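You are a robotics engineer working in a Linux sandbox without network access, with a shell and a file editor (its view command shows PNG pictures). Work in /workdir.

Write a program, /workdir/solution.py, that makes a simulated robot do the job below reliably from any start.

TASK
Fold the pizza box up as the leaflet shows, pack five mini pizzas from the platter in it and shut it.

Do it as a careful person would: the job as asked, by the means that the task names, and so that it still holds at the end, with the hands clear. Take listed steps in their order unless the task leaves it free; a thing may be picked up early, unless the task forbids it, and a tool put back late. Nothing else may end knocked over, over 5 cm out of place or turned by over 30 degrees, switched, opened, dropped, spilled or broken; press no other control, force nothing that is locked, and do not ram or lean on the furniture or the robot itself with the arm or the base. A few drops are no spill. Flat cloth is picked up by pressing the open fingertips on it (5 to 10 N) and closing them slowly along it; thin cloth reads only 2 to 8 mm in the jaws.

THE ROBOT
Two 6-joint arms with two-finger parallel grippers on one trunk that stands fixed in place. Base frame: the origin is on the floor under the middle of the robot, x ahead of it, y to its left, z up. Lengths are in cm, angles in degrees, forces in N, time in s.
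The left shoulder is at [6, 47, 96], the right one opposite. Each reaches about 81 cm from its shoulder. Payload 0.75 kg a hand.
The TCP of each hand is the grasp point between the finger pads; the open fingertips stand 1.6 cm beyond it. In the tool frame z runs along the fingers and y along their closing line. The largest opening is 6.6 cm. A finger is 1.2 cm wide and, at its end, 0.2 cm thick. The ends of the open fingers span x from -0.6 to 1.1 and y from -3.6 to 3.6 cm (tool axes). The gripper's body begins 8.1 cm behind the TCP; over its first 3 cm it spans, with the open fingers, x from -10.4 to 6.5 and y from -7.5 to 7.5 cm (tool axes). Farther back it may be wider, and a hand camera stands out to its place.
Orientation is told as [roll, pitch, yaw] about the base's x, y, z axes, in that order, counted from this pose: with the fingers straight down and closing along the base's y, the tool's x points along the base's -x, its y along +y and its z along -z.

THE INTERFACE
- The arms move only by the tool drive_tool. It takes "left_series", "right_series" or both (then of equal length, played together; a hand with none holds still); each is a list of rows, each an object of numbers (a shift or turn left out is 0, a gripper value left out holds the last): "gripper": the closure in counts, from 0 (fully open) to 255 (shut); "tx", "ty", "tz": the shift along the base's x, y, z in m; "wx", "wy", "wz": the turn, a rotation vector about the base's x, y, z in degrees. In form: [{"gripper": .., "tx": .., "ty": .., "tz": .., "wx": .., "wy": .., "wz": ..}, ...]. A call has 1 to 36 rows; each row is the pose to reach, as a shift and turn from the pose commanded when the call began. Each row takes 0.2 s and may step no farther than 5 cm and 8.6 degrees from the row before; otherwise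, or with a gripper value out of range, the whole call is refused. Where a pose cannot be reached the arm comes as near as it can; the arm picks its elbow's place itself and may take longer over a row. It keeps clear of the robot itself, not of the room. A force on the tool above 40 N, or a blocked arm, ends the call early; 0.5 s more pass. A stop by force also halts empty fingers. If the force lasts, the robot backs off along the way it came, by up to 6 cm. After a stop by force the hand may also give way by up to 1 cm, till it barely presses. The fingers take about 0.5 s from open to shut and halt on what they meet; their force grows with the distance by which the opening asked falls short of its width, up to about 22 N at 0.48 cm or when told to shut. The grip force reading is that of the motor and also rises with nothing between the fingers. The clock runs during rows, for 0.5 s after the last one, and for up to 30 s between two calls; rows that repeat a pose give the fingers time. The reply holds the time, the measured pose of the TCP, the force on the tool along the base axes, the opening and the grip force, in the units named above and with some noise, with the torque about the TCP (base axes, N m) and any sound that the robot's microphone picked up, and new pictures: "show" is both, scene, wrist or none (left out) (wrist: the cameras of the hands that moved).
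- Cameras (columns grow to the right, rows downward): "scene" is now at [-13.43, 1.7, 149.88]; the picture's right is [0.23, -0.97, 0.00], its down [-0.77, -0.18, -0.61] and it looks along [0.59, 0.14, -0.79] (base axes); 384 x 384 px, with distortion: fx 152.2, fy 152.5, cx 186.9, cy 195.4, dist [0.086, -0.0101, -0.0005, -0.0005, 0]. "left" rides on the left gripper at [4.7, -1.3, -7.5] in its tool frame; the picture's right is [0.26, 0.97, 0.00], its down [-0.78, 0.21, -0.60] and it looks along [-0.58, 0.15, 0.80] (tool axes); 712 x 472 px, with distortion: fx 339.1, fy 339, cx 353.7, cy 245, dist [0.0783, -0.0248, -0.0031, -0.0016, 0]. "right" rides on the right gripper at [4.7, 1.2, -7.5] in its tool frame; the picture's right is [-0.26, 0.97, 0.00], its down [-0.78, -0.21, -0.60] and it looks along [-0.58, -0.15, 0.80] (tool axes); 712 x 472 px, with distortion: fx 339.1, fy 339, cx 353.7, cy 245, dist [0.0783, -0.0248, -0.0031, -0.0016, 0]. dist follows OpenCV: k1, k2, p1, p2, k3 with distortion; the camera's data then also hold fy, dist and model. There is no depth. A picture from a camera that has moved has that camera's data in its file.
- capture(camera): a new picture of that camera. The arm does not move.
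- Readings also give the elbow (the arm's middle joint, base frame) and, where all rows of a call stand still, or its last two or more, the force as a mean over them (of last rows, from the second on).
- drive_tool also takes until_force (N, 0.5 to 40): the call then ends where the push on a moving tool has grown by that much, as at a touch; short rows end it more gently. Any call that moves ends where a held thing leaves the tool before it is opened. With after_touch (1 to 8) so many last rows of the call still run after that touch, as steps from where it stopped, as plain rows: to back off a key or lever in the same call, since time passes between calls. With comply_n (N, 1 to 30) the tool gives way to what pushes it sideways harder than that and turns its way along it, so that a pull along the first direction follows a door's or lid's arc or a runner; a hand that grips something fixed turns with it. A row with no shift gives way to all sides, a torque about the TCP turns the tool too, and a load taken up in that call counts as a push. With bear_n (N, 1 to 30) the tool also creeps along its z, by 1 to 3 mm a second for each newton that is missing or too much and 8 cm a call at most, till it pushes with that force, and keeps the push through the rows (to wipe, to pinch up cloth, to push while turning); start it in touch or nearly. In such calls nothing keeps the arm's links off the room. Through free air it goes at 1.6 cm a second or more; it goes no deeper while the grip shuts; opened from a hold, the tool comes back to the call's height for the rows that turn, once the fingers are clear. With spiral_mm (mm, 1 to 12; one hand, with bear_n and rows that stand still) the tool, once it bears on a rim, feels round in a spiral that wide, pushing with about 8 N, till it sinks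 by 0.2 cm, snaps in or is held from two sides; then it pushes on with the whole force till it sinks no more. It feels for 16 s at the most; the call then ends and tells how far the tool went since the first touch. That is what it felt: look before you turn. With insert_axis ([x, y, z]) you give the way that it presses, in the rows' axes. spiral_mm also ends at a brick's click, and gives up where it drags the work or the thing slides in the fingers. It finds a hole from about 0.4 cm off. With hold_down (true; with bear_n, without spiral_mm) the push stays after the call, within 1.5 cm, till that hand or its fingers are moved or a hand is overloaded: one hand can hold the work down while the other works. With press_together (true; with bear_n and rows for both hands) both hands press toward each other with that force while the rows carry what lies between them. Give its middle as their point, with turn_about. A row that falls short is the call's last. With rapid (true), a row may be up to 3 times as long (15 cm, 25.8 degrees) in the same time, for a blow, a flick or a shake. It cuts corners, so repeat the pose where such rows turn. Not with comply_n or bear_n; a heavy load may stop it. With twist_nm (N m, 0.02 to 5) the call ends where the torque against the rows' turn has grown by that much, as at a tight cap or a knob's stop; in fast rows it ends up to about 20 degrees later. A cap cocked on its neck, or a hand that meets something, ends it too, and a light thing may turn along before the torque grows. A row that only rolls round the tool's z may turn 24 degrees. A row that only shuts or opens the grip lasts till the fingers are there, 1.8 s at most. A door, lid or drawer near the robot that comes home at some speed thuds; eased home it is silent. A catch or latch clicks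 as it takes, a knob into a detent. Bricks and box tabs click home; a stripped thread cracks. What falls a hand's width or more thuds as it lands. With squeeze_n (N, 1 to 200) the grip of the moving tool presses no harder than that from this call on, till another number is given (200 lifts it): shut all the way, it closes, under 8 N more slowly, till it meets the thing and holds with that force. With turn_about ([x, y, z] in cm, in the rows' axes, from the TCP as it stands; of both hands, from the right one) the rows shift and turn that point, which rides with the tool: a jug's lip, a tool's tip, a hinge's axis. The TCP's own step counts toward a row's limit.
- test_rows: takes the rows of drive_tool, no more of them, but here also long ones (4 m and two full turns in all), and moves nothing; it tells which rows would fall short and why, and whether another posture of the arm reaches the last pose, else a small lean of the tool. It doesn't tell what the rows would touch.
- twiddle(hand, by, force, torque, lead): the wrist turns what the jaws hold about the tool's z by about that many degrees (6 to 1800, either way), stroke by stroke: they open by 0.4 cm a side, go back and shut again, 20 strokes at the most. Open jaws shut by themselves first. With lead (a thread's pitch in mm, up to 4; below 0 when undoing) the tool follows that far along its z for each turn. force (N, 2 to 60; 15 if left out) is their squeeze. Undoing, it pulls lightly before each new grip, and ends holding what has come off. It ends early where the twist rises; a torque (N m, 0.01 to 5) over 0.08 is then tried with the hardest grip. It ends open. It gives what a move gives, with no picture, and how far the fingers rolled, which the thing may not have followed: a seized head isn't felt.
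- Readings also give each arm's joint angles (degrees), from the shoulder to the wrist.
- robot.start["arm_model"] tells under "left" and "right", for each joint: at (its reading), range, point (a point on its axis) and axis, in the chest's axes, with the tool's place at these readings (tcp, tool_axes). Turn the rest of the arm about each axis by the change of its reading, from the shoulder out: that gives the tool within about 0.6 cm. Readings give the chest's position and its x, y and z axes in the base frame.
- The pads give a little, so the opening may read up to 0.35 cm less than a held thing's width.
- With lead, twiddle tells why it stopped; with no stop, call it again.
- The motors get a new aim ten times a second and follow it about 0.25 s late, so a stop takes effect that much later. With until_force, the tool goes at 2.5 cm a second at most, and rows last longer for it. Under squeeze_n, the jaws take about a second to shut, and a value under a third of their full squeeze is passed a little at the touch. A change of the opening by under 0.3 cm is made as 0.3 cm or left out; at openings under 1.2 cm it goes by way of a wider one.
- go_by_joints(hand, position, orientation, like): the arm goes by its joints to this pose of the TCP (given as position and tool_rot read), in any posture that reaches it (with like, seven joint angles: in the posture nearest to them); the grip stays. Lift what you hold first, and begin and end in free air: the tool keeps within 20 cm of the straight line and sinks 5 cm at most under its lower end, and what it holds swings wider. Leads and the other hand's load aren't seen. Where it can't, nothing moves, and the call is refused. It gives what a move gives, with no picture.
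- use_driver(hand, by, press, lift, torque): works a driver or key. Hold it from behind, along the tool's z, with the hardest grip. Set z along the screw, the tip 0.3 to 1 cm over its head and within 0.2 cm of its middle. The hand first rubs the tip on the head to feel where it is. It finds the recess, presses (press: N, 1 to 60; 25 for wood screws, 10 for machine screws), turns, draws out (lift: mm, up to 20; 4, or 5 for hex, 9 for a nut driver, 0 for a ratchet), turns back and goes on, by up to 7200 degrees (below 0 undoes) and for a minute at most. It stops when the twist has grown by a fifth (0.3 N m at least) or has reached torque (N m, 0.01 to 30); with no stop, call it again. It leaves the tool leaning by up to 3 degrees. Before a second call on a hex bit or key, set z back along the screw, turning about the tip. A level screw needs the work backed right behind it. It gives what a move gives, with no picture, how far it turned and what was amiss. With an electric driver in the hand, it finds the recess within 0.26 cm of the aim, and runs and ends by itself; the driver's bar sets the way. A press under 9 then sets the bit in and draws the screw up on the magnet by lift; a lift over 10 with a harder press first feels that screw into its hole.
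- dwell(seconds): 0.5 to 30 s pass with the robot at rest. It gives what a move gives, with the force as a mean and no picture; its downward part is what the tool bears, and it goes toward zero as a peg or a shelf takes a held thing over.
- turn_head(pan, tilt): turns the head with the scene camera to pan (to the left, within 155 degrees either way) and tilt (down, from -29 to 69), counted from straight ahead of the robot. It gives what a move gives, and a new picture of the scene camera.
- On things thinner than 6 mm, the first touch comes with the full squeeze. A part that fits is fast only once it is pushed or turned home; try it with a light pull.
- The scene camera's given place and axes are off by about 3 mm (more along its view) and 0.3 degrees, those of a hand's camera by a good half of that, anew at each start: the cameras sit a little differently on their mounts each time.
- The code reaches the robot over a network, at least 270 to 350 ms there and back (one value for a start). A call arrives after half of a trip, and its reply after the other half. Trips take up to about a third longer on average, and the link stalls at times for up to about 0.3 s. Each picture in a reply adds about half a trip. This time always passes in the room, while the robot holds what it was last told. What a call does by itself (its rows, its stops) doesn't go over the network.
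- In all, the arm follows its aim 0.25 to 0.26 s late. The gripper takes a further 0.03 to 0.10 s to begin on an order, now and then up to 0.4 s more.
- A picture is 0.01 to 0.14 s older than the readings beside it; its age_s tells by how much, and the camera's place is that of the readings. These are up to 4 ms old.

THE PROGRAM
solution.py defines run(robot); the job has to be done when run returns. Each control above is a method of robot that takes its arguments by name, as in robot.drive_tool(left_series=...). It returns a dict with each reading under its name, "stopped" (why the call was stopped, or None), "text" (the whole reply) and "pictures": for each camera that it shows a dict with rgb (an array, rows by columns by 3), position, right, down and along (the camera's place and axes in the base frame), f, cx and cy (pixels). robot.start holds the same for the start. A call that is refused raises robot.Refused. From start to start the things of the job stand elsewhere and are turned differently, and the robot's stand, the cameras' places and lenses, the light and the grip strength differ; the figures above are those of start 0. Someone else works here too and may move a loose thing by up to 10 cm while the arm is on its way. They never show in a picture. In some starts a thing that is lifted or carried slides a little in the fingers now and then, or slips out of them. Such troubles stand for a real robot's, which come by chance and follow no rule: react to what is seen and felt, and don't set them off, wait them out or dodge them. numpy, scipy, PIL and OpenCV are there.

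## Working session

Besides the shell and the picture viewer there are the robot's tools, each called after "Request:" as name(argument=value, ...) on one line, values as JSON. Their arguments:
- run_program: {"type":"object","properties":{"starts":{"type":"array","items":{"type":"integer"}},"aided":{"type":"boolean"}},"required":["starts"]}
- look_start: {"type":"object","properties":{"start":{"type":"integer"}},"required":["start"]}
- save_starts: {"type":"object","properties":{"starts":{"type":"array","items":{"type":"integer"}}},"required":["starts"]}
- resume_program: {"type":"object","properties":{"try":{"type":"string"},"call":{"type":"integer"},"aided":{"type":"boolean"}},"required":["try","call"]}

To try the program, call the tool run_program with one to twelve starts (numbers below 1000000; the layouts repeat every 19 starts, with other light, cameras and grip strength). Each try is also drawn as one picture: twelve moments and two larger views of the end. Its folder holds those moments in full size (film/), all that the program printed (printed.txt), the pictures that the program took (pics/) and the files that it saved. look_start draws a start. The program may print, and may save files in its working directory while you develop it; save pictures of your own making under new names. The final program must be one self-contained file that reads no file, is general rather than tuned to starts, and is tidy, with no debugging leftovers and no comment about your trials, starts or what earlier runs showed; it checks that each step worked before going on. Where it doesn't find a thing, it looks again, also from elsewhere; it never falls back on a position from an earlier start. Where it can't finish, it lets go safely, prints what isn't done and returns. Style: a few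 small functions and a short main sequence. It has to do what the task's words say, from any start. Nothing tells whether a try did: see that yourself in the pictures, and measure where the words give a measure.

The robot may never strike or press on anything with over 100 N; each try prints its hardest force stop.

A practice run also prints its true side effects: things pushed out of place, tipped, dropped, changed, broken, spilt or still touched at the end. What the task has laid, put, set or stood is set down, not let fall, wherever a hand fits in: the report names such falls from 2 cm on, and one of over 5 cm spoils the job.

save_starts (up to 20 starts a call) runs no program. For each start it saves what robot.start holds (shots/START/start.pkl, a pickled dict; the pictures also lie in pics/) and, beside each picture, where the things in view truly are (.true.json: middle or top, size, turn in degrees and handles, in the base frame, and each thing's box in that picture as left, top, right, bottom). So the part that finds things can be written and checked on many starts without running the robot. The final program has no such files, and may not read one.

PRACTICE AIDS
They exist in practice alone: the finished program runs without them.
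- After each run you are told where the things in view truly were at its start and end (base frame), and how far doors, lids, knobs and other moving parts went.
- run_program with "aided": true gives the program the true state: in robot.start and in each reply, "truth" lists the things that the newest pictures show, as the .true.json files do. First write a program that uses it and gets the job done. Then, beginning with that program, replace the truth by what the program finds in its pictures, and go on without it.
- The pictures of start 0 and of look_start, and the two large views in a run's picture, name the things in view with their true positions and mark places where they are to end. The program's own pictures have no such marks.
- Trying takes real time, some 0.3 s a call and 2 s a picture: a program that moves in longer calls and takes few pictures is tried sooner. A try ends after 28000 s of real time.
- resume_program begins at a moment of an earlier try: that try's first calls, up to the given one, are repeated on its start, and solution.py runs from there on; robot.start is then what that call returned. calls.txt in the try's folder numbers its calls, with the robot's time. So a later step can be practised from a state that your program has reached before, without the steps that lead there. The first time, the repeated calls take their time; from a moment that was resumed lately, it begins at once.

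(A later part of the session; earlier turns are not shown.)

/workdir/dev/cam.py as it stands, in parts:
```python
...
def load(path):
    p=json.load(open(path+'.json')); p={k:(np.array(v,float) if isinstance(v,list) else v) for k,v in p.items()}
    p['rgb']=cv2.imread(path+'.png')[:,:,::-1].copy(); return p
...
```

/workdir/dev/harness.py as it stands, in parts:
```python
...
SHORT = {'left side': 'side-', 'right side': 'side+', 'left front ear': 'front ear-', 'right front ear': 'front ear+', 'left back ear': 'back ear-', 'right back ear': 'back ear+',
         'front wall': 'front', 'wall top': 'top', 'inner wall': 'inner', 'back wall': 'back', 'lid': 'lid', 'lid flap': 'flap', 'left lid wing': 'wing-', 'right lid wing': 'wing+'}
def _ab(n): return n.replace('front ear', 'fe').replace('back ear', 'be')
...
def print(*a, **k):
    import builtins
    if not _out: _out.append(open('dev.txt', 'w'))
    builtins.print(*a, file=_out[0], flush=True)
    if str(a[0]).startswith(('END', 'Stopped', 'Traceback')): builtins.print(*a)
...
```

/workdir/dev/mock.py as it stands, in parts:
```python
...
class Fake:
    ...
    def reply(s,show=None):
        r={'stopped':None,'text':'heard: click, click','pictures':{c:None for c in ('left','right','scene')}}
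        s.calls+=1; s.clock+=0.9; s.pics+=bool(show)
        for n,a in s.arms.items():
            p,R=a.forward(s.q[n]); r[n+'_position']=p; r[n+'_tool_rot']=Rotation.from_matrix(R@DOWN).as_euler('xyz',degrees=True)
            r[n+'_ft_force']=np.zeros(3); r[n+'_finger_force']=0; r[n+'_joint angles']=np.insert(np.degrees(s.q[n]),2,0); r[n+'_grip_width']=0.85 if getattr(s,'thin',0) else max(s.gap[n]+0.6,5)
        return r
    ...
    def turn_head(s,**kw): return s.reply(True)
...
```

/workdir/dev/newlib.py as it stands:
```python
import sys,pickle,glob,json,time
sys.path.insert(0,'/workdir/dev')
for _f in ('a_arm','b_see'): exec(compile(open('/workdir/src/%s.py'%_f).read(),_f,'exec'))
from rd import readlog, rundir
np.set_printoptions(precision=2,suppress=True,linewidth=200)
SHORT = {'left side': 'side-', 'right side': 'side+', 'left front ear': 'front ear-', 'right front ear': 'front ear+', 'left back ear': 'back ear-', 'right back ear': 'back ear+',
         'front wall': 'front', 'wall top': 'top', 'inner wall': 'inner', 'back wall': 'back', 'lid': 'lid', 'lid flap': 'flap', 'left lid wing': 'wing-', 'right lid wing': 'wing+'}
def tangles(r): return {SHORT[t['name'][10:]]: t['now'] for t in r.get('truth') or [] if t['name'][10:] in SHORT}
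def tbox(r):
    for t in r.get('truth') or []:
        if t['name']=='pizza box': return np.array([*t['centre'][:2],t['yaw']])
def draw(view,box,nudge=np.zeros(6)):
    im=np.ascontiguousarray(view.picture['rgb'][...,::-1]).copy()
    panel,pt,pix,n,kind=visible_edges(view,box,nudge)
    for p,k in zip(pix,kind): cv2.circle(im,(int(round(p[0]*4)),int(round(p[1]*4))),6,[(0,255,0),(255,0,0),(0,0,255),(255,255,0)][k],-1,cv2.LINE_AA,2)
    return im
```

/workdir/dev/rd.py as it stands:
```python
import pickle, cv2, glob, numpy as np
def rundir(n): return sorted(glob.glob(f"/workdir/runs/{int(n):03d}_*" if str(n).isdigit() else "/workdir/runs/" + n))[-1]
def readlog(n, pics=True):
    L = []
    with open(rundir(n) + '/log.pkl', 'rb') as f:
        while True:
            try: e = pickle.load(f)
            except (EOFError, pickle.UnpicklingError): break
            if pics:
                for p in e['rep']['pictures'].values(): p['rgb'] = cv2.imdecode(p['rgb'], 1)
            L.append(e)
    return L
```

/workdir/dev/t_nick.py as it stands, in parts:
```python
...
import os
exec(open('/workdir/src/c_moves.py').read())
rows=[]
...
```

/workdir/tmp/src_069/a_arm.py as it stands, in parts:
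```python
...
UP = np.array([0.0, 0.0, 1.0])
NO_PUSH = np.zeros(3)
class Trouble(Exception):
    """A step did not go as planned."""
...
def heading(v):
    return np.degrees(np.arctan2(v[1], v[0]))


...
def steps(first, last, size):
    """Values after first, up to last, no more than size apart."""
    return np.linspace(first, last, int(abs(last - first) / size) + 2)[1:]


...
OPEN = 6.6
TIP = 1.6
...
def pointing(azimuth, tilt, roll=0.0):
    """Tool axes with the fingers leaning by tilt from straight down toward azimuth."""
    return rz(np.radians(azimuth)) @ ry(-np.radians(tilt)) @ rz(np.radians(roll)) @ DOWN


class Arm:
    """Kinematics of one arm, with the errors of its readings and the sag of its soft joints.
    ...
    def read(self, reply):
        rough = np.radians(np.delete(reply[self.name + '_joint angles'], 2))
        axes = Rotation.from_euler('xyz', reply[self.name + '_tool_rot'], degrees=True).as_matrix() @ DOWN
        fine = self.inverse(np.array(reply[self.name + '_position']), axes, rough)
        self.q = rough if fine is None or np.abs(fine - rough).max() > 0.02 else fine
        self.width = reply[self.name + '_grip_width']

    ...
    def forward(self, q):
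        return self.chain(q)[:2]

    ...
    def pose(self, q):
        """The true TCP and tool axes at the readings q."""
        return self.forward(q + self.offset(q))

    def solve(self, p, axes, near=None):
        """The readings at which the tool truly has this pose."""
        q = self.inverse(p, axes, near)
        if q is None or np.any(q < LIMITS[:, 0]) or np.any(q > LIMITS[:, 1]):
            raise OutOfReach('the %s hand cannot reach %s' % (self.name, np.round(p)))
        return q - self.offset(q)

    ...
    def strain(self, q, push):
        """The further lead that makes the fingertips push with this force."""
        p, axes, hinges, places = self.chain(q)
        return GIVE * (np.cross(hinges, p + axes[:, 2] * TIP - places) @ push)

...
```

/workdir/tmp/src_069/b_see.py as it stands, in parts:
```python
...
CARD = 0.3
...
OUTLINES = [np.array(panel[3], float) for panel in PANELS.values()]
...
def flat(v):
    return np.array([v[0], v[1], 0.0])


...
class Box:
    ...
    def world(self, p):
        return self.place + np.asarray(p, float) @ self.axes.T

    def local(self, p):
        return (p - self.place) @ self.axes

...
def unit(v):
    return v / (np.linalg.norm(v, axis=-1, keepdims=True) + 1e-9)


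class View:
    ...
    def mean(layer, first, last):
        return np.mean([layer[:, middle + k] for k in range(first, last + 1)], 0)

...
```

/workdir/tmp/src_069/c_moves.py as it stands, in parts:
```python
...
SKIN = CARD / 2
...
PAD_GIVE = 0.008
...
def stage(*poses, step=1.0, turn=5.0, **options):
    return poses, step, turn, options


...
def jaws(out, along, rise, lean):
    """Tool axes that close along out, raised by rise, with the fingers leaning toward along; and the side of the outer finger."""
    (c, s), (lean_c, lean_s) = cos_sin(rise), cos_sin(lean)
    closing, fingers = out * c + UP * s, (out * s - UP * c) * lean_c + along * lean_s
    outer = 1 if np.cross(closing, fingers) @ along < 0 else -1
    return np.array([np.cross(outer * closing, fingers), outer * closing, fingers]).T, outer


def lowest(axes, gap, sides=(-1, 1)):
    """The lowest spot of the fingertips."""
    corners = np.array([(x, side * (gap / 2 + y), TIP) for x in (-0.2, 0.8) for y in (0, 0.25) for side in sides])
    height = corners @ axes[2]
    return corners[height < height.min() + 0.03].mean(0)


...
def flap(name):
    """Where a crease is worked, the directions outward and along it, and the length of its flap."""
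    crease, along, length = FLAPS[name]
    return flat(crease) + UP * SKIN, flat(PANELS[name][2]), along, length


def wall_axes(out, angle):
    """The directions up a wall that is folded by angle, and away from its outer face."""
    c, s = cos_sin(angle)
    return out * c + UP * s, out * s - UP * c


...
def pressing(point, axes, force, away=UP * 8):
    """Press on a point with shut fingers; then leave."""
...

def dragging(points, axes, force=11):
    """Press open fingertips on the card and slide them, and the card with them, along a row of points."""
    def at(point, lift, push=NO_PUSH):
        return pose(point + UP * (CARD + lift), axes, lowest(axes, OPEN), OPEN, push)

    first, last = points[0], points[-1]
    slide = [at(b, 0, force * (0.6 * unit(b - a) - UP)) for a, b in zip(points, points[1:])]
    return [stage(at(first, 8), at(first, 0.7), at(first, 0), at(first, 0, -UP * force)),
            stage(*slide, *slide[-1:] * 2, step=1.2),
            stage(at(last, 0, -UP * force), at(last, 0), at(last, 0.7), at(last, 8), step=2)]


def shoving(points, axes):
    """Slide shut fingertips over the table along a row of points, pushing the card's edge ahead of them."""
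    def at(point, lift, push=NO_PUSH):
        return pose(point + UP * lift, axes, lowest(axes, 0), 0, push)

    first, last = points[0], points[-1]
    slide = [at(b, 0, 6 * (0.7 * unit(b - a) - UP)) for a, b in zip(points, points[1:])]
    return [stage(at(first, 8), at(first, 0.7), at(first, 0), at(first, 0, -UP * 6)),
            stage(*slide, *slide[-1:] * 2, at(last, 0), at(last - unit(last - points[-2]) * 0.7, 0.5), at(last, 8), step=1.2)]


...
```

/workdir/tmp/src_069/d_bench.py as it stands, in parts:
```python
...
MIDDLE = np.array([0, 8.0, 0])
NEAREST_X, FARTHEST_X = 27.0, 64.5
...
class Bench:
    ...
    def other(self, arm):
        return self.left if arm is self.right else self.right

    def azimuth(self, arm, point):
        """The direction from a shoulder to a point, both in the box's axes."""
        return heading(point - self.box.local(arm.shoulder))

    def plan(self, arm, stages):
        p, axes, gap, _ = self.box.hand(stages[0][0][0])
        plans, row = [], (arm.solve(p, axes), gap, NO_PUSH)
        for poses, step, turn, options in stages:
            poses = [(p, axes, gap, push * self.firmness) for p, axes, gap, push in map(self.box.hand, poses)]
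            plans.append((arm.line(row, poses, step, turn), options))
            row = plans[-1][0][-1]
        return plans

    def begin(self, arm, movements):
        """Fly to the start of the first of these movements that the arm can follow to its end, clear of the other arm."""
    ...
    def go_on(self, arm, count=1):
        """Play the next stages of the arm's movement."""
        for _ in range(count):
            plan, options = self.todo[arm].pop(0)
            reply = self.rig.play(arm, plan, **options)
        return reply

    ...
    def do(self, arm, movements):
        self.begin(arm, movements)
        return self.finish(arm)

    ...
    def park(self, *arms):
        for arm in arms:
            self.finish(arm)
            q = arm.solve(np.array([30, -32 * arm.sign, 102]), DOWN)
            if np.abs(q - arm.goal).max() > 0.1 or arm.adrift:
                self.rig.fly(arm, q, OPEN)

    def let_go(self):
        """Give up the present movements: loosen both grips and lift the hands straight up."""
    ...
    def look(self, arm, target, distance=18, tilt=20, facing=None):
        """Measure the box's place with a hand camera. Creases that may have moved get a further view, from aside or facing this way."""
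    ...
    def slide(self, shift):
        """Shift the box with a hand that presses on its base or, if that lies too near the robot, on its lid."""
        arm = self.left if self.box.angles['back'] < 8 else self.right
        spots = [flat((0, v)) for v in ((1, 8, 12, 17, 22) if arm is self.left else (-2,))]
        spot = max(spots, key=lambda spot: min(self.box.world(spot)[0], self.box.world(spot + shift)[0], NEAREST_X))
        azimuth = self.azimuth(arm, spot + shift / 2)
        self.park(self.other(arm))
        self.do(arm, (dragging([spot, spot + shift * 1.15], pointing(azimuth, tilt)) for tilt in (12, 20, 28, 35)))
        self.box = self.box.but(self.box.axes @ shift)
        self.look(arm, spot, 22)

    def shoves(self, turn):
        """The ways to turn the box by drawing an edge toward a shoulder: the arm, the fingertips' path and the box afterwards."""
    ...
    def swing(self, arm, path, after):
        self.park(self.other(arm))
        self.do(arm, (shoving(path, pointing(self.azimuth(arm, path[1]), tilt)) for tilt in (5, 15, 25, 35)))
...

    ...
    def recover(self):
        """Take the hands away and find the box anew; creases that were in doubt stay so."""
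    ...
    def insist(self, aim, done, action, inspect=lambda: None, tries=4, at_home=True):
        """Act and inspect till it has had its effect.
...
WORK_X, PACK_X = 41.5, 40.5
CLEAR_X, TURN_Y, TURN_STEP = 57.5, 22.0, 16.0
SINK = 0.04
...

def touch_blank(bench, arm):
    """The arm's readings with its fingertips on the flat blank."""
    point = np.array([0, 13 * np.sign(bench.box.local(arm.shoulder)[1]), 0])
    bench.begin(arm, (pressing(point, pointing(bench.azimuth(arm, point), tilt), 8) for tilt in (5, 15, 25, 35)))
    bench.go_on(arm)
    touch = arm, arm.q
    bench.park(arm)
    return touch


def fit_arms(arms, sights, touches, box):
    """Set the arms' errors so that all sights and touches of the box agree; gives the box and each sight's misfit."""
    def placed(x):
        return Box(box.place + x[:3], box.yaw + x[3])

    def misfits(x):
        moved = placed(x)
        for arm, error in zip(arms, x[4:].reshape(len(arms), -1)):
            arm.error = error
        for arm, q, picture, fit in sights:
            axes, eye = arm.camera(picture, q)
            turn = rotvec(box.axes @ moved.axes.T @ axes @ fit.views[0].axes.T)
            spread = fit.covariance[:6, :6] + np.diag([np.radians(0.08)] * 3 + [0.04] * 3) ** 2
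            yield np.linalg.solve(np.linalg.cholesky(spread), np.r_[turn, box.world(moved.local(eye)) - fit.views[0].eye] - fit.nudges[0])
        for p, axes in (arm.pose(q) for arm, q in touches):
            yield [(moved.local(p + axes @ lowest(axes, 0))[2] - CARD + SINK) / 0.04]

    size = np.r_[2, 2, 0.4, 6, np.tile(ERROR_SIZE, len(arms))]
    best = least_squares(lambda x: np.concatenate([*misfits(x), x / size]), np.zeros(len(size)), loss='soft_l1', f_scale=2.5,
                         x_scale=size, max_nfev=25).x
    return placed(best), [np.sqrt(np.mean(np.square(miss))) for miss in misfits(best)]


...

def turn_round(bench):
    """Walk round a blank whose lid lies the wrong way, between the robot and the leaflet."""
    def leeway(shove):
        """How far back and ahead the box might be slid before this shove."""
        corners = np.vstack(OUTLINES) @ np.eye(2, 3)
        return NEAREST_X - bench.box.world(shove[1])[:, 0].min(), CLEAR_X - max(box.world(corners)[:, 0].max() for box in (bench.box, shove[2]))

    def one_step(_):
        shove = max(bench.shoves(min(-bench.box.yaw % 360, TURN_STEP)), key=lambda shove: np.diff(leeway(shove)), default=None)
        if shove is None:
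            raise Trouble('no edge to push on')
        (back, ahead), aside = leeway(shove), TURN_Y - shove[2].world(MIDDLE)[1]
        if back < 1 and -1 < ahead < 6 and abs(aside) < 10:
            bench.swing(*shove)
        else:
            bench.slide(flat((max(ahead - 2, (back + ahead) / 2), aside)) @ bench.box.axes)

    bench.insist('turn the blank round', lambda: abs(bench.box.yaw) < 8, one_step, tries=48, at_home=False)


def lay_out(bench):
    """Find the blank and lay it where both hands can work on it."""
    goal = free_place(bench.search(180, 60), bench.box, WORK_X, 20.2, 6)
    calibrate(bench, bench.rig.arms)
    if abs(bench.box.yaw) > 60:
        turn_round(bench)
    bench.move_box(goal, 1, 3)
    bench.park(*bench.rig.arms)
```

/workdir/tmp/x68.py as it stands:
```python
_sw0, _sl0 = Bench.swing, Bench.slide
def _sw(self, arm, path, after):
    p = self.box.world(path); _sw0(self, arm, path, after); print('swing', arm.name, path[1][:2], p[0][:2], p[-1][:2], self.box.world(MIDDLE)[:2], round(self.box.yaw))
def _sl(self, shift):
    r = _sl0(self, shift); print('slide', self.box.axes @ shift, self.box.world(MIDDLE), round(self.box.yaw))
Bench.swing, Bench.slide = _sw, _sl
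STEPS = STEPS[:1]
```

```bash
cd /workdir/dev; cat > t_drag.py <<'E'
from newlib import *
import os
for d in sys.argv[1:]:
    L=readlog(d,False); sts=sorted(glob.glob(rundir(d)+'/st_*.pkl')); k=0
    for i,e in enumerate(L[:215]):
        rows=e['kw'].get('left_series')
        if not rows or i<38 or rows[-1]['gripper']>1: continue
        S=pickle.load(open(([s for s in sts if int(s[-7:-4])<e['n']] or sts)[-1],'rb')); z0=S['boxes'][0][0][2]
        def st(r):
            arm=Arm('left',r); arm.error=S['arms'][0]['error']; p,R=arm.pose(arm.q); T=np.array([p+R@np.array([0.3,s*3.3,TIP]) for s in (-1,1)])
            return T.mean(0)[:2],T[:,2]-z0,np.array(r['left_ft_force'])
        a,b=st(L[i-1]['rep']),st(e['rep'])
        if a[1].min()<0.7 and abs(rows[-1]['tz'])<0.03:
            s=np.array([rows[-1]['tx'],rows[-1]['ty']]); rad=a[0]-[6,47]
            print(d[9:],e['n'],'at',a[0].round(0),'r %.0f dot %.2f'%(np.linalg.norm(rad),unit(rad)@unit(s)),'cmd',(s*100).round(0),'z',a[1],'F',a[2].round(0),'->',(b[0]-a[0]).round(0),b[1],b[2].round(0),'STOP' if e['rep']['stopped'] else '')
E
python3 t_drag.py 069_start7 069_start26 068_start7 069_start53 068_start16| cut -c1-170 | head -48
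```

```text
7 40 at [30. 17.] r 39 dot -0.31 cmd [10. 16.] z [0.47 0.47] F [-1.  2. 17.] -> [ 9. 14.] [0.34 0.33] [-8. -6. 15.] 
7 53 at [33. 18.] r 40 dot -0.86 cmd [-6.  2.] z [0.45 0.45] F [-0.  0. 13.] -> [-5.  2.] [0.47 0.44] [ 7. -2. 10.] 
7 64 at [38. 14.] r 46 dot -0.39 cmd [-11.  -4.] z [0.41 0.4 ] F [ 1. -0. 16.] -> [-8. -3.] [0.47 0.46] [10. -0. 17.] 
7 75 at [36. 16.] r 44 dot -0.25 cmd [-10.  -5.] z [0.4 0.4] F [ 2. -2. 14.] -> [-7. -4.] [0.5 0.5] [ 9.  1. 16.] 
7 86 at [35. 18.] r 42 dot -0.09 cmd [-8. -6.] z [0.4  0.39] F [-1.  1. 16.] -> [-6. -5.] [0.45 0.46] [ 5.  8. 17.] 
7 107 at [32. 31.] r 30 dot 0.58 cmd [  1. -14.] z [0.41 0.4 ] F [ 1. -0. 11.] -> [ 0. -1.] [0.44 0.47] [ 4. -5.  0.] STOP
7 120 at [27. 29.] r 28 dot 0.70 cmd [  1. -13.] z [0.46 0.46] F [-0.  2. 18.] -> [ 0. -0.] [0.44 0.48] [ 2. -2.  3.] STOP
7 142 at [28. 35.] r 26 dot 0.78 cmd [  6. -14.] z [0.44 0.41] F [-1. -1.  9.] -> [ 1. -1.] [0.43 0.42] [ 4. -4.  1.] STOP
26 40 at [30. 17.] r 39 dot -0.31 cmd [10. 16.] z [0.45 0.45] F [-0.  0.  9.] -> [ 9. 14.] [0.33 0.31] [-8. -5. 13.] 
26 62 at [32. 17.] r 40 dot -0.96 cmd [-5.  4.] z [0.44 0.43] F [ 2. -2. 11.] -> [-5.  3.] [0.48 0.46] [ 6. -5.  8.] 
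26 73 at [38. 14.] r 46 dot -0.41 cmd [-11.  -4.] z [0.41 0.4 ] F [-2.  2. 16.] -> [-9. -3.] [0.51 0.5 ] [ 9. -2. 12.] 
26 84 at [36. 16.] r 43 dot -0.17 cmd [-9. -6.] z [0.42 0.41] F [ 1. -2. 11.] -> [-7. -5.] [0.47 0.48] [ 7.  2. 12.] 
26 95 at [34. 18.] r 41 dot 0.09 cmd [-6. -7.] z [0.44 0.43] F [-0. -1.  9.] -> [-4. -5.] [0.49 0.49] [ 4.  7. 16.] 
26 116 at [31. 32.] r 29 dot 0.63 cmd [  2. -14.] z [0.42 0.41] F [ 2. -1.  5.] -> [  2. -13.] [0.44 0.47] [-1.  7.  7.] 
26 136 at [29. 35.] r 26 dot 0.73 cmd [  5. -14.] z [0.42 0.43] F [2. 0. 8.] -> [ 0. -0.] [0.41 0.47] [1. 0. 1.] STOP
26 149 at [30. 34.] r 27 dot 0.72 cmd [  5. -14.] z [0.42 0.41] F [ 2.  0. 14.] -> [ 0. -0.] [0.41 0.45] [0. 1. 2.] STOP
26 164 at [30. 34.] r 27 dot 0.72 cmd [  4. -14.] z [0.4 0.4] F [-2.  0. 10.] -> [ 1. -1.] [0.41 0.42] [ 3. -4.  1.] STOP
26 179 at [30. 33.] r 28 dot 0.70 cmd [  3. -13.] z [0.39 0.39] F [ 2.  1. 10.] -> [  4. -12.] [0.43 0.45] [-3.  9. 12.] 
26 192 at [32. 33.] r 30 dot 0.59 cmd [  2. -13.] z [0.4  0.38] F [2. 1. 8.] -> [  2. -12.] [0.43 0.45] [ 0.  8. 10.] 
26 205 at [28. 30.] r 27 dot 0.68 cmd [  1. -13.] z [0.44 0.42] F [ 0. -0.  6.] -> [ 0. -2.] [0.45 0.52] [ 1. -2.  2.] STOP
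7 40 at [30. 17.] r 39 dot -0.31 cmd [10. 16.] z [0.45 0.46] F [-0.  1. 16.] -> [ 9. 14.] [0.35 0.32] [-7. -4. 13.] 
7 51 at [37.  7.] r 50 dot -0.69 cmd [-7.  1.] z [0.42 0.4 ] F [-4.  4. 16.] -> [-5.  1.] [0.48 0.47] [10. -3. 16.] 
7 62 at [40. 12.] r 49 dot -0.37 cmd [-12.  -5.] z [0.42 0.41] F [ 1. -1. 17.] -> [-9. -4.] [0.52 0.51] [10.  1. 14.] 
7 73 at [39. 13.] r 47 dot -0.29 cmd [-10.  -5.] z [0.41 0.4 ] F [-3.  3. 15.] -> [-8. -4.] [0.49 0.48] [ 9.  1. 13.] 
7 84 at [37. 14.] r 45 dot -0.12 cmd [-8. -6.] z [0.44 0.43] F [ 1. -2. 12.] -> [-5. -4.] [0.47 0.48] [ 5.  6. 15.] 
7 95 at [37. 16.] r 44 dot 0.05 cmd [-6. -7.] z [0.41 0.41] F [ 3. -0. 17.] -> [-4. -5.] [0.47 0.46] [ 2. 10. 18.] 
7 111 at [37. 25.] r 38 dot 0.48 cmd [ -1. -11.] z [0.41 0.41] F [ 2. -1. 12.] -> [-0. -9.] [0.41 0.46] [-1. 11. 16.] 
7 129 at [34. 32.] r 32 dot 0.59 cmd [  2. -12.] z [0.41 0.4 ] F [ 4. -1.  6.] -> [  2. -10.] [0.45 0.48] [ 0.  8. 13.] 
7 146 at [36. 30.] r 34 dot 0.48 cmd [ -0. -11.] z [0.36 0.36] F [-4.  1. 14.] -> [ 1. -9.] [0.44 0.46] [ 1.  7. 12.] 
7 161 at [36. 30.] r 35 dot 0.45 cmd [ -1. -10.] z [0.39 0.38] F [ 0. -1. 11.] -> [ 1. -9.] [0.41 0.43] [ 2.  9. 14.] 
7 176 at [36. 30.] r 34 dot 0.46 cmd [ -0. -10.] z [0.4 0.4] F [-1.  1. 16.] -> [ 1. -9.] [0.44 0.49] [ 4.  8. 14.] 
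7 191 at [36. 30.] r 35 dot 0.42 cmd [ -1. -10.] z [0.4 0.4] F [ 1.  1. 14.] -> [-0. -9.] [0.43 0.46] [ 1.  7. 11.] 
7 206 at [36. 31.] r 34 dot 0.47 cmd [ -0. -11.] z [0.38 0.38] F [ 0. -0. 16.] -> [ 1. -9.] [0.43 0.43] [ 3.  8. 12.] 
53 42 at [37.  3.] r 53 dot -0.01 cmd [8. 6.] z [0.33 0.34] F [-1.  2. 13.] -> [5. 3.] [0.37 0.36] [-8. -1. 14.] 
53 48 at [40.  5.] r 54 dot -0.04 cmd [4. 4.] z [0.32 0.34] F [ 1. -1. 15.] -> [2. 1.] [0.39 0.36] [-5. -5. 13.] 
53 54 at [41.  6.] r 54 dot -0.04 cmd [3. 3.] z [0.36 0.37] F [-1.  0. 10.] -> [0. 0.] [0.34 0.37] [-5. -6. 14.] 
53 207 at [43.  7.] r 55 dot 0.35 cmd [-4. -9.] z [0.36 0.37] F [-1.  2. 11.] -> [-2. -7.] [0.3  0.31] [-2. 11. 13.] 
53 213 at [42.  2.] r 58 dot 0.05 cmd [-4. -3.] z [0.34 0.35] F [ 2. -4. 14.] -> [-1. -1.] [0.34 0.34] [ 3. 10. 17.] 
16 42 at [35.  6.] r 51 dot 0.35 cmd [10.  3.] z [0.42 0.44] F [-0.  0. 13.] -> [8. 1.] [0.4 0.4] [-11.   2.  15.] 
16 55 at [37.  6.] r 52 dot 0.29 cmd [7. 3.] z [0.44 0.46] F [-3.  5. 15.] -> [5. 1.] [0.42 0.43] [-10.   1.  13.] 
16 61 at [40.  6.] r 53 dot 0.15 cmd [4. 2.] z [0.4 0.4] F [-2.  2. 16.] -> [2. 1.] [0.41 0.43] [-8. -1. 14.] 
```

```bash
cd /workdir/dev; python3 - <<'E'
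from newlib import *
st=pickle.load(open('/workdir/shots/7/start.pkl','rb')); arm=Arm('left',st)
for r in (24,28,33,38,45,55):
    out=[]
    for t in (-35,-25,-15,0,12,20):
        ax=pointing(0,t); p=np.array([6+r,47,74.3])-ax[:,2]*TIP
        try: q=arm.solve(p,ax)
        except OutOfReach: out.append('   --   '); continue
        tip=lambda q:(lambda p,R:p+R[:,2]*TIP)(*arm.forward(q))
        cz=tip(q+arm.strain(q,np.array([0,0,1.])))-tip(q); cx=tip(q+arm.strain(q,np.array([1.,0,0])))-tip(q)
        out.append('%5.2f/%3.0f'%(cx[2]/cz[2],1/(cz[2]-cx[2]**2/cx[0])))
    print(r,*out)
E
```

```text
24  0.06/ 39  0.35/ 48  0.82/ 60  1.54/ 91  1.78/122    --   
28  0.20/ 32  0.45/ 38  0.79/ 47  1.31/ 67  1.51/ 88    --   
33  0.29/ 26  0.48/ 30  0.73/ 36  1.09/ 48  1.25/ 62  1.28/ 70
38  0.33/ 21  0.48/ 24  0.66/ 28  0.93/ 36  1.06/ 46  1.09/ 52
45  0.32/ 16  0.43/ 18  0.56/ 21  0.76/ 26  0.86/ 32  0.89/ 36
55    --       --       --     0.57/ 17  0.65/ 21  0.68/ 24
```

```bash
cd /workdir; python3 - <<'E'
s=open('src/d_bench.py').read()
s=s.replace('''    def plan(self, arm, stages):''','''    def upright(self, arm, point):
        """Tool axes for pressing on a point, the best first. Near the shoulder the fingers lean back, as they would wedge otherwise."""
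        near = np.linalg.norm(flat(point - self.box.local(arm.shoulder))) < 42
        return (pointing(self.azimuth(arm, point), tilt) for tilt in ((-15, -5, 5) if near else (8, 14, 21, 28, 35)))

    def plan(self, arm, stages):''')
s=s.replace('''        azimuth = self.azimuth(arm, spot + shift / 2)
        self.park(self.other(arm))
        self.do(arm, (dragging([spot, spot + shift * 1.15], pointing(azimuth, tilt)) for tilt in (12, 20, 28, 35)))
''','''        self.park(self.other(arm))
        self.do(arm, (dragging(spot, spot + shift + 0.6 * unit(shift), axes) for axes in self.upright(arm, spot + shift / 3)))
''')
a=s.index("def touch_blank"); b=s.index("def fit_arms")
s=s[:a]+'''def touch_blank(bench, arm):
    """The arm's readings with its fingertips on the flat blank. If they press too hard, the blank is higher than it looked."""
    for height in (0, 0.25, 0.5, 0.75):
        point = np.array([0, 13 * np.sign(bench.box.local(arm.shoulder)[1]), height])
        bench.begin(arm, (pressing(point, axes, 8) for axes in bench.upright(arm, point)))
        try:
            bench.go_on(arm)
        except Trouble:
            bench.let_go()
            continue
        touch = arm, arm.q
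        bench.park(arm)
        return touch
    raise Trouble('could not feel the blank')


'''+s[b:]
a=s.index("def turn_round"); b=s.index("def lay_out")
s=s[:a]+'''def turn_round(bench):
    """Walk round a blank whose lid lies the wrong way, short of the leaflet and beside the robot's trunk."""
    def corners(box):
        return box.world(np.vstack(OUTLINES) @ np.eye(2, 3))

    def leeway(shove):
        """How far back and ahead the box might be slid before this shove."""
        return NEAREST_X - bench.box.world(shove[1])[:, 0].min(), CLEAR_X - max(corners(box)[:, 0].max() for box in (bench.box, shove[2]))

    def one_step(_):
        shove = max(bench.shoves(min(-bench.box.yaw % 360, TURN_STEP)), key=lambda shove: np.diff(leeway(shove)), default=None)
        if shove is None:
            raise Trouble('no edge to push on')
        back, ahead = leeway(shove)
        aside = max([TURN_Y - shove[2].world(MIDDLE)[1]] + [TRUNK - y for x, y, _ in corners(shove[2]) if x < TRUNK])
        if back < 1 and -1 < ahead < 6 and -10 < aside < 3:
            bench.swing(*shove)
        else:
            bench.slide(flat((max(ahead - 2, (back + ahead) / 2), aside)) @ bench.box.axes)

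    bench.insist('turn the blank round', lambda: abs(bench.box.yaw) < 8, one_step, tries=48, at_home=False)


'''+s[b:]
s=s.replace("CLEAR_X, TURN_Y, TURN_STEP = 57.5, 22.0, 16.0","CLEAR_X, TRUNK, TURN_Y, TURN_STEP = 57.5, 10.0, 22.0, 16.0")
open('src/d_bench.py','w').write(s)
s=open('src/c_moves.py').read()
a=s.index("def dragging"); b=s.index("def shoving")
s=s[:a]+'''def dragging(first, last, axes, force=11):
    """Press open fingertips on the card and slide them, and the card with them, from one point to another."""
    def at(point, lift, push=NO_PUSH):
        return pose(point + UP * (CARD + lift), axes, lowest(axes, OPEN), OPEN, push)

    slide = [at(point, 0, force * (0.7 * unit(last - first) - UP)) for point in (first, last, last, last)]
    return [stage(at(first, 8), at(first, 0.7), at(first, 0), at(first, 0, -UP * force)),
            stage(*slide, step=1.2),
            stage(at(last, 0, -UP * force), at(last, 0), at(last, 0.7), at(last, 8), step=2)]


'''+s[b:]
open('src/c_moves.py','w').write(s)
E
grep -n "dragging" src/*.py | cut -c1-80; EXTRA=tmp/x68.py timeout 300 python3 dev/mock.py 7 16 | cut -c1-170; sed -n 70,100p dev/harness.py
```

```text
src/c_moves.py:76:def dragging(first, last, axes, force=11):
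src/d_bench.py:171:        self.do(arm, (dragging(spot, spot + shift + 0.6 * uni
start 7
        (choice 2) lay_out/take_shots
slide [ 8.  12.8  0. ] [38.9 23.  74. ] -175
swing left [ -9.2 -18.3] [47.6 50.2] [33.7 49.9] [34.5 22. ] -159
slide [-6.8 -2.   0. ] [27.7 20.  74. ] -159
        (choice 2) one_step/swing
swing left [ 8.4 35.6] [28.  -9.4] [41.2 -5.1] [31.3 22. ] -143
slide [-7.6 -3.   0. ] [23.7 19.  74. ] -143
        (choice 2) one_step/swing
swing left [ 8.4 35.6] [32.2 -9.1] [43.6 -1.3] [26.6 22. ] -127
slide [-4.3 -3.7  0. ] [22.4 18.3 74. ] -127
        (choice 2) one_step/swing
swing left [ 8.4 35.6] [38.3 -6.4] [47.2  4.3] [24.4 22. ] -111
swing left [ 8.4 35.6] [46.5  2.6] [52.1 15.3] [25.3 26.1] -95
swing left [ 8.4 35.6] [51.9 13.5] [53.8 27.3] [25.1 30.2] -79
swing left [ 8.4 35.6] [54.2 25.5] [52.2 39.2] [23.8 34.2] -63
swing left [ 8.4 35.6] [53.  37.6] [47.3 50.3] [21.4 37.6] -47
slide [  6.7 -10.8   0. ] [28.1 26.8 74. ] -47
swing left [ 8.4 35.6] [55.2 38.2] [46.3 48.8] [24.8 29.4] -31
slide [6.9 3.2 0. ] [31.7 32.7 74. ] -31
swing left [13.2 28. ] [54.8 42.1] [44.5 50.8] [26.6 34.9] -15
slide [ 9.9 -1.8  0. ] [36.5 33.1 74. ] -15
slide [  0.  -11.8   0. ] [36.5 21.3 74. ] -15
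swing left [13.2 28. ] [56.1 36.8] [44.5 42. ] [31.3 22. ] 0
slide [10.2 -7.   0. ] [41.5 15.  74. ] 0
7 done calls 139 clock 413 pics 32 
start 16
slide [7.5 2.  0. ] [41.5 15.  74. ] 2
16 done calls 38 clock 95 pics 14 
    first = names.index(RESUME[2]) if RESUME else 0
    def wrap(step):
        def go(bench):
            last['step'] = step.__name__; save(bench); print('== %s at #%d' % (step.__name__, base + log.n - 1), flush=True); step(bench)
        go.__name__ = step.__name__; return go
    globals()['STEPS'] = [wrap(s) for s in STEPS[first:names.index(UNTIL) + 1 if UNTIL else None]]
    try: _plain_run(log)
    except Exception: print(traceback.format_exc())
    r = log.capture(camera='scene'); b, a = truth()
    print('END', b, ' '.join('%s %.0f' % (_ab(n), v) for n, v in a.items()))
```

```bash
cd /workdir; sed -i 's/spot + shift + 0.6 \* unit(shift)/spot + shift + unit(shift)/' src/d_bench.py; python3 - <<'E'
s=open('dev/harness.py').read()
s=s.replace("""    print('END', b, ' '.join('%s %.0f' % (_ab(n), v) for n, v in a.items()))""","""    print('END', b, ' '.join('%s %.0f' % (_ab(n), v) for n, v in a.items()))
    if globals().get('LOOK_AWAY'): robot.turn_head(pan=150, tilt=-20)""")
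open('dev/harness.py','w').write(s)
E
cat > tmp/x70.py <<'E'
LOOK_AWAY = True
def nicking_x(name, P):
    crease, out, along, length = flap(name)
    behind = 6.15 - length
    def at(a, press, short=0.0, gap=None, lift=0.0):
        edge = np.array([behind, -SKIN]) + np.dot((length, SKIN), wall_axes(np.array([1, 0, 0]), a))[::2]
        axes, outer = jaws(out, along, heading(edge), P['lean'])
        gap = gap or np.linalg.norm(edge) - 0.1
        point = crease - out * (behind + 0.1) + UP * (SKIN + lift - PAD_GIVE * press)
        return pose(point, axes, lowest(axes, gap, [-outer]), gap - short, -UP * press - out * np.interp(a, [0, 8], [P['lat'], 9]) * (short > 0))
    b, d = P['bias'], P['dip']
    sweep = [b] * 3 + ([b + d / 2, b + d, b + d] if d else []) + list(steps(b + d, 4.5, 1.6))
    return [stage(*[at(b, 0, 0, OPEN, lift) for lift in (3, 1, 0)], at(b, 7, 0, OPEN), *[at(b, 7)] * 3),
            stage(*[at(b, press) for press in (13, 19, 24)], *[at(a, 24, 1.3) for a in sweep], squeeze_n=P['sq2']),
            stage(*[at(a, 24, 1.3) for a in steps(4.5, 10.5, P['step'])], squeeze_n=P['sq3']),
            stage(*[at(10.5, 24, 1.3)] * 4),
            stage(at(7, 24, 1.3), at(3, 24, 1.3), at(3, 10, 1.3), *[at(3, 6, 0, OPEN)] * 3, at(3, 0, 0, OPEN, 0.5), at(3, 0, 0, OPEN, 4), squeeze_n=200)]

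def experiment(bench):
    import json, random
    rnd = random.Random(int(abs(bench.left.error[0]) * 1e7)); arm = bench.left
    if getattr(bench, 'turned', False): return
    def angle(reply, name):
        return ([t['now'] for t in reply.get('truth') or [] if SHORT.get(t['name'][10:]) == name] or [-9])[0]
    for name in ('wing-', 'wing+', 'wing-', 'wing+'):
        for k in range(COUNT):
            P = dict(lean=rnd.choice([0, 0, 0, 5, -5]), bias=rnd.choice([-2, 0, 2]), dip=rnd.choice([0, 0, -3]), sq2=rnd.choice([7, 10, 14]),
                     sq3=rnd.choice([10, 13, 17, 21]), step=rnd.choice([1.1, 2.1, 3.1]), lat=rnd.choice([0, 4, 8]))
            try:
                if k % 2 == 0: bench.look(arm, flap(name)[0])
                bench.begin(arm, [nicking_x(name, P)])
                A = [angle(bench.go_on(arm), name) for _ in range(5)]
                print('TRIAL', json.dumps(dict(P, name=name, A=A)))
                if A[-1] > 1.2:
                    point = flap(name)[0] + flap(name)[1] * 3 + UP * SKIN
                    bench.do(arm, (pressing(point, axes, 8) for axes in bench.upright(arm, point)))
            except OutOfReach:
                continue
            except Trouble as t:
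                print('TRIAL', json.dumps(dict(P, name=name, A=None, why=str(t)[:60])))
                bench.recover()
COUNT = 14
_turn0 = turn_round
def turn_round(bench):
    bench.turned = True; _turn0(bench)
STEPS = lay_out, experiment
E
sed 's/^COUNT = 14/COUNT = 3/' tmp/x70.py > tmp/x70m.py; EXTRA=tmp/x70m.py timeout 300 python3 dev/mock.py 16 | cut -c1-170; EXTRA=tmp/x70.py LIMIT=2200 dev/mk.sh -
```

```text
start 16
TRIAL {"lean": 5, "bias": 0, "dip": 0, "sq2": 10, "sq3": 21, "step": 2.1, "lat": 4, "name": "wing-", "A": [-9, -9, -9, -9, -9]}
TRIAL {"lean": 5, "bias": 0, "dip": -3, "sq2": 7, "sq3": 13, "step": 2.1, "lat": 0, "name": "wing-", "A": [-9, -9, -9, -9, -9]}
TRIAL {"lean": 0, "bias": 2, "dip": 0, "sq2": 14, "sq3": 13, "step": 2.1, "lat": 0, "name": "wing-", "A": [-9, -9, -9, -9, -9]}
TRIAL {"lean": 0, "bias": 2, "dip": 0, "sq2": 10, "sq3": 10, "step": 2.1, "lat": 4, "name": "wing+", "A": [-9, -9, -9, -9, -9]}
TRIAL {"lean": 0, "bias": 2, "dip": -3, "sq2": 7, "sq3": 21, "step": 2.1, "lat": 8, "name": "wing+", "A": [-9, -9, -9, -9, -9]}
  left  fly                          rows  13 hands  53.6 box   2.6 wing+/5        low  2.8 deck 21.5 q5   38..  60 q3> 84 LOW 
TRIAL {"lean": 0, "bias": -2, "dip": -3, "sq2": 7, "sq3": 10, "step": 3.1, "lat": 4, "name": "wing+", "A": [-9, -9, -9, -9, -9]}
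TRIAL {"lean": 0, "bias": 2, "dip": 0, "sq2": 10, "sq3": 13, "step": 3.1, "lat": 4, "name": "wing-", "A": [-9, -9, -9, -9, -9]}
  left  fly                          rows   1 hands  49.5 box   2.6 wing-/0        low  2.8 deck  5.9 q5   28..  28 q3>137 LOW 
TRIAL {"lean": 0, "bias": -2, "dip": -3, "sq2": 7, "sq3": 13, "step": 1.1, "lat": 8, "name": "wing-", "A": [-9, -9, -9, -9, -9]}
  left  fly                          rows  11 hands  49.3 box   2.6 wing-/0        low  2.9 deck  5.9 q5   24..  38 q3>139 LOW 
TRIAL {"lean": 5, "bias": -2, "dip": 0, "sq2": 10, "sq3": 21, "step": 1.1, "lat": 4, "name": "wing-", "A": [-9, -9, -9, -9, -9]}
TRIAL {"lean": -5, "bias": 0, "dip": -3, "sq2": 7, "sq3": 17, "step": 3.1, "lat": 0, "name": "wing+", "A": [-9, -9, -9, -9, -9]}
TRIAL {"lean": -5, "bias": 2, "dip": -3, "sq2": 10, "sq3": 21, "step": 1.1, "lat": 8, "name": "wing+", "A": [-9, -9, -9, -9, -9]}
TRIAL {"lean": 5, "bias": 0, "dip": -3, "sq2": 7, "sq3": 17, "step": 1.1, "lat": 0, "name": "wing+", "A": [-9, -9, -9, -9, -9]}
16 done calls 127 clock 315 pics 22 
built
```

```bash
cd /workdir; ls; wc -l solution.py src/*; cat tmp/x70.py
```

```text
dev
pics
runs
shots
solution.py
src
start0
tmp
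  1803 solution.py
   300 src/a_arm.py
   362 src/b_see.py
   349 src/c_moves.py
   364 src/d_bench.py
   275 src/e_job.py
  3453 total
LOOK_AWAY = True
def nicking_x(name, P):
    crease, out, along, length = flap(name)
    behind = 6.15 - length
    def at(a, press, short=0.0, gap=None, lift=0.0):
        edge = np.array([behind, -SKIN]) + np.dot((length, SKIN), wall_axes(np.array([1, 0, 0]), a))[::2]
        axes, outer = jaws(out, along, heading(edge), P['lean'])
        gap = gap or np.linalg.norm(edge) - 0.1
        point = crease - out * (behind + 0.1) + UP * (SKIN + lift - PAD_GIVE * press)
        return pose(point, axes, lowest(axes, gap, [-outer]), gap - short, -UP * press - out * np.interp(a, [0, 8], [P['lat'], 9]) * (short > 0))
    b, d = P['bias'], P['dip']
    sweep = [b] * 3 + ([b + d / 2, b + d, b + d] if d else []) + list(steps(b + d, 4.5, 1.6))
    return [stage(*[at(b, 0, 0, OPEN, lift) for lift in (3, 1, 0)], at(b, 7, 0, OPEN), *[at(b, 7)] * 3),
            stage(*[at(b, press) for press in (13, 19, 24)], *[at(a, 24, 1.3) for a in sweep], squeeze_n=P['sq2']),
            stage(*[at(a, 24, 1.3) for a in steps(4.5, 10.5, P['step'])], squeeze_n=P['sq3']),
            stage(*[at(10.5, 24, 1.3)] * 4),
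            stage(at(7, 24, 1.3), at(3, 24, 1.3), at(3, 10, 1.3), *[at(3, 6, 0, OPEN)] * 3, at(3, 0, 0, OPEN, 0.5), at(3, 0, 0, OPEN, 4), squeeze_n=200)]

def experiment(bench):
    import json, random
    rnd = random.Random(int(abs(bench.left.error[0]) * 1e7)); arm = bench.left
    if getattr(bench, 'turned', False): return
    def angle(reply, name):
        return ([t['now'] for t in reply.get('truth') or [] if SHORT.get(t['name'][10:]) == name] or [-9])[0]
    for name in ('wing-', 'wing+', 'wing-', 'wing+'):
        for k in range(COUNT):
            P = dict(lean=rnd.choice([0, 0, 0, 5, -5]), bias=rnd.choice([-2, 0, 2]), dip=rnd.choice([0, 0, -3]), sq2=rnd.choice([7, 10, 14]),
                     sq3=rnd.choice([10, 13, 17, 21]), step=rnd.choice([1.1, 2.1, 3.1]), lat=rnd.choice([0, 4, 8]))
            try:
                if k % 2 == 0: bench.look(arm, flap(name)[0])
                bench.begin(arm, [nicking_x(name, P)])
                A = [angle(bench.go_on(arm), name) for _ in range(5)]
                print('TRIAL', json.dumps(dict(P, name=name, A=A)))
                if A[-1] > 1.2:
                    point = flap(name)[0] + flap(name)[1] * 3 + UP * SKIN
                    bench.do(arm, (pressing(point, axes, 8) for axes in bench.upright(arm, point)))
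            except OutOfReach:
                continue
            except Trouble as t:
                print('TRIAL', json.dumps(dict(P, name=name, A=None, why=str(t)[:60])))
                bench.recover()
COUNT = 14
_turn0 = turn_round
def turn_round(bench):
    bench.turned = True; _turn0(bench)
STEPS = lay_out, experiment
```

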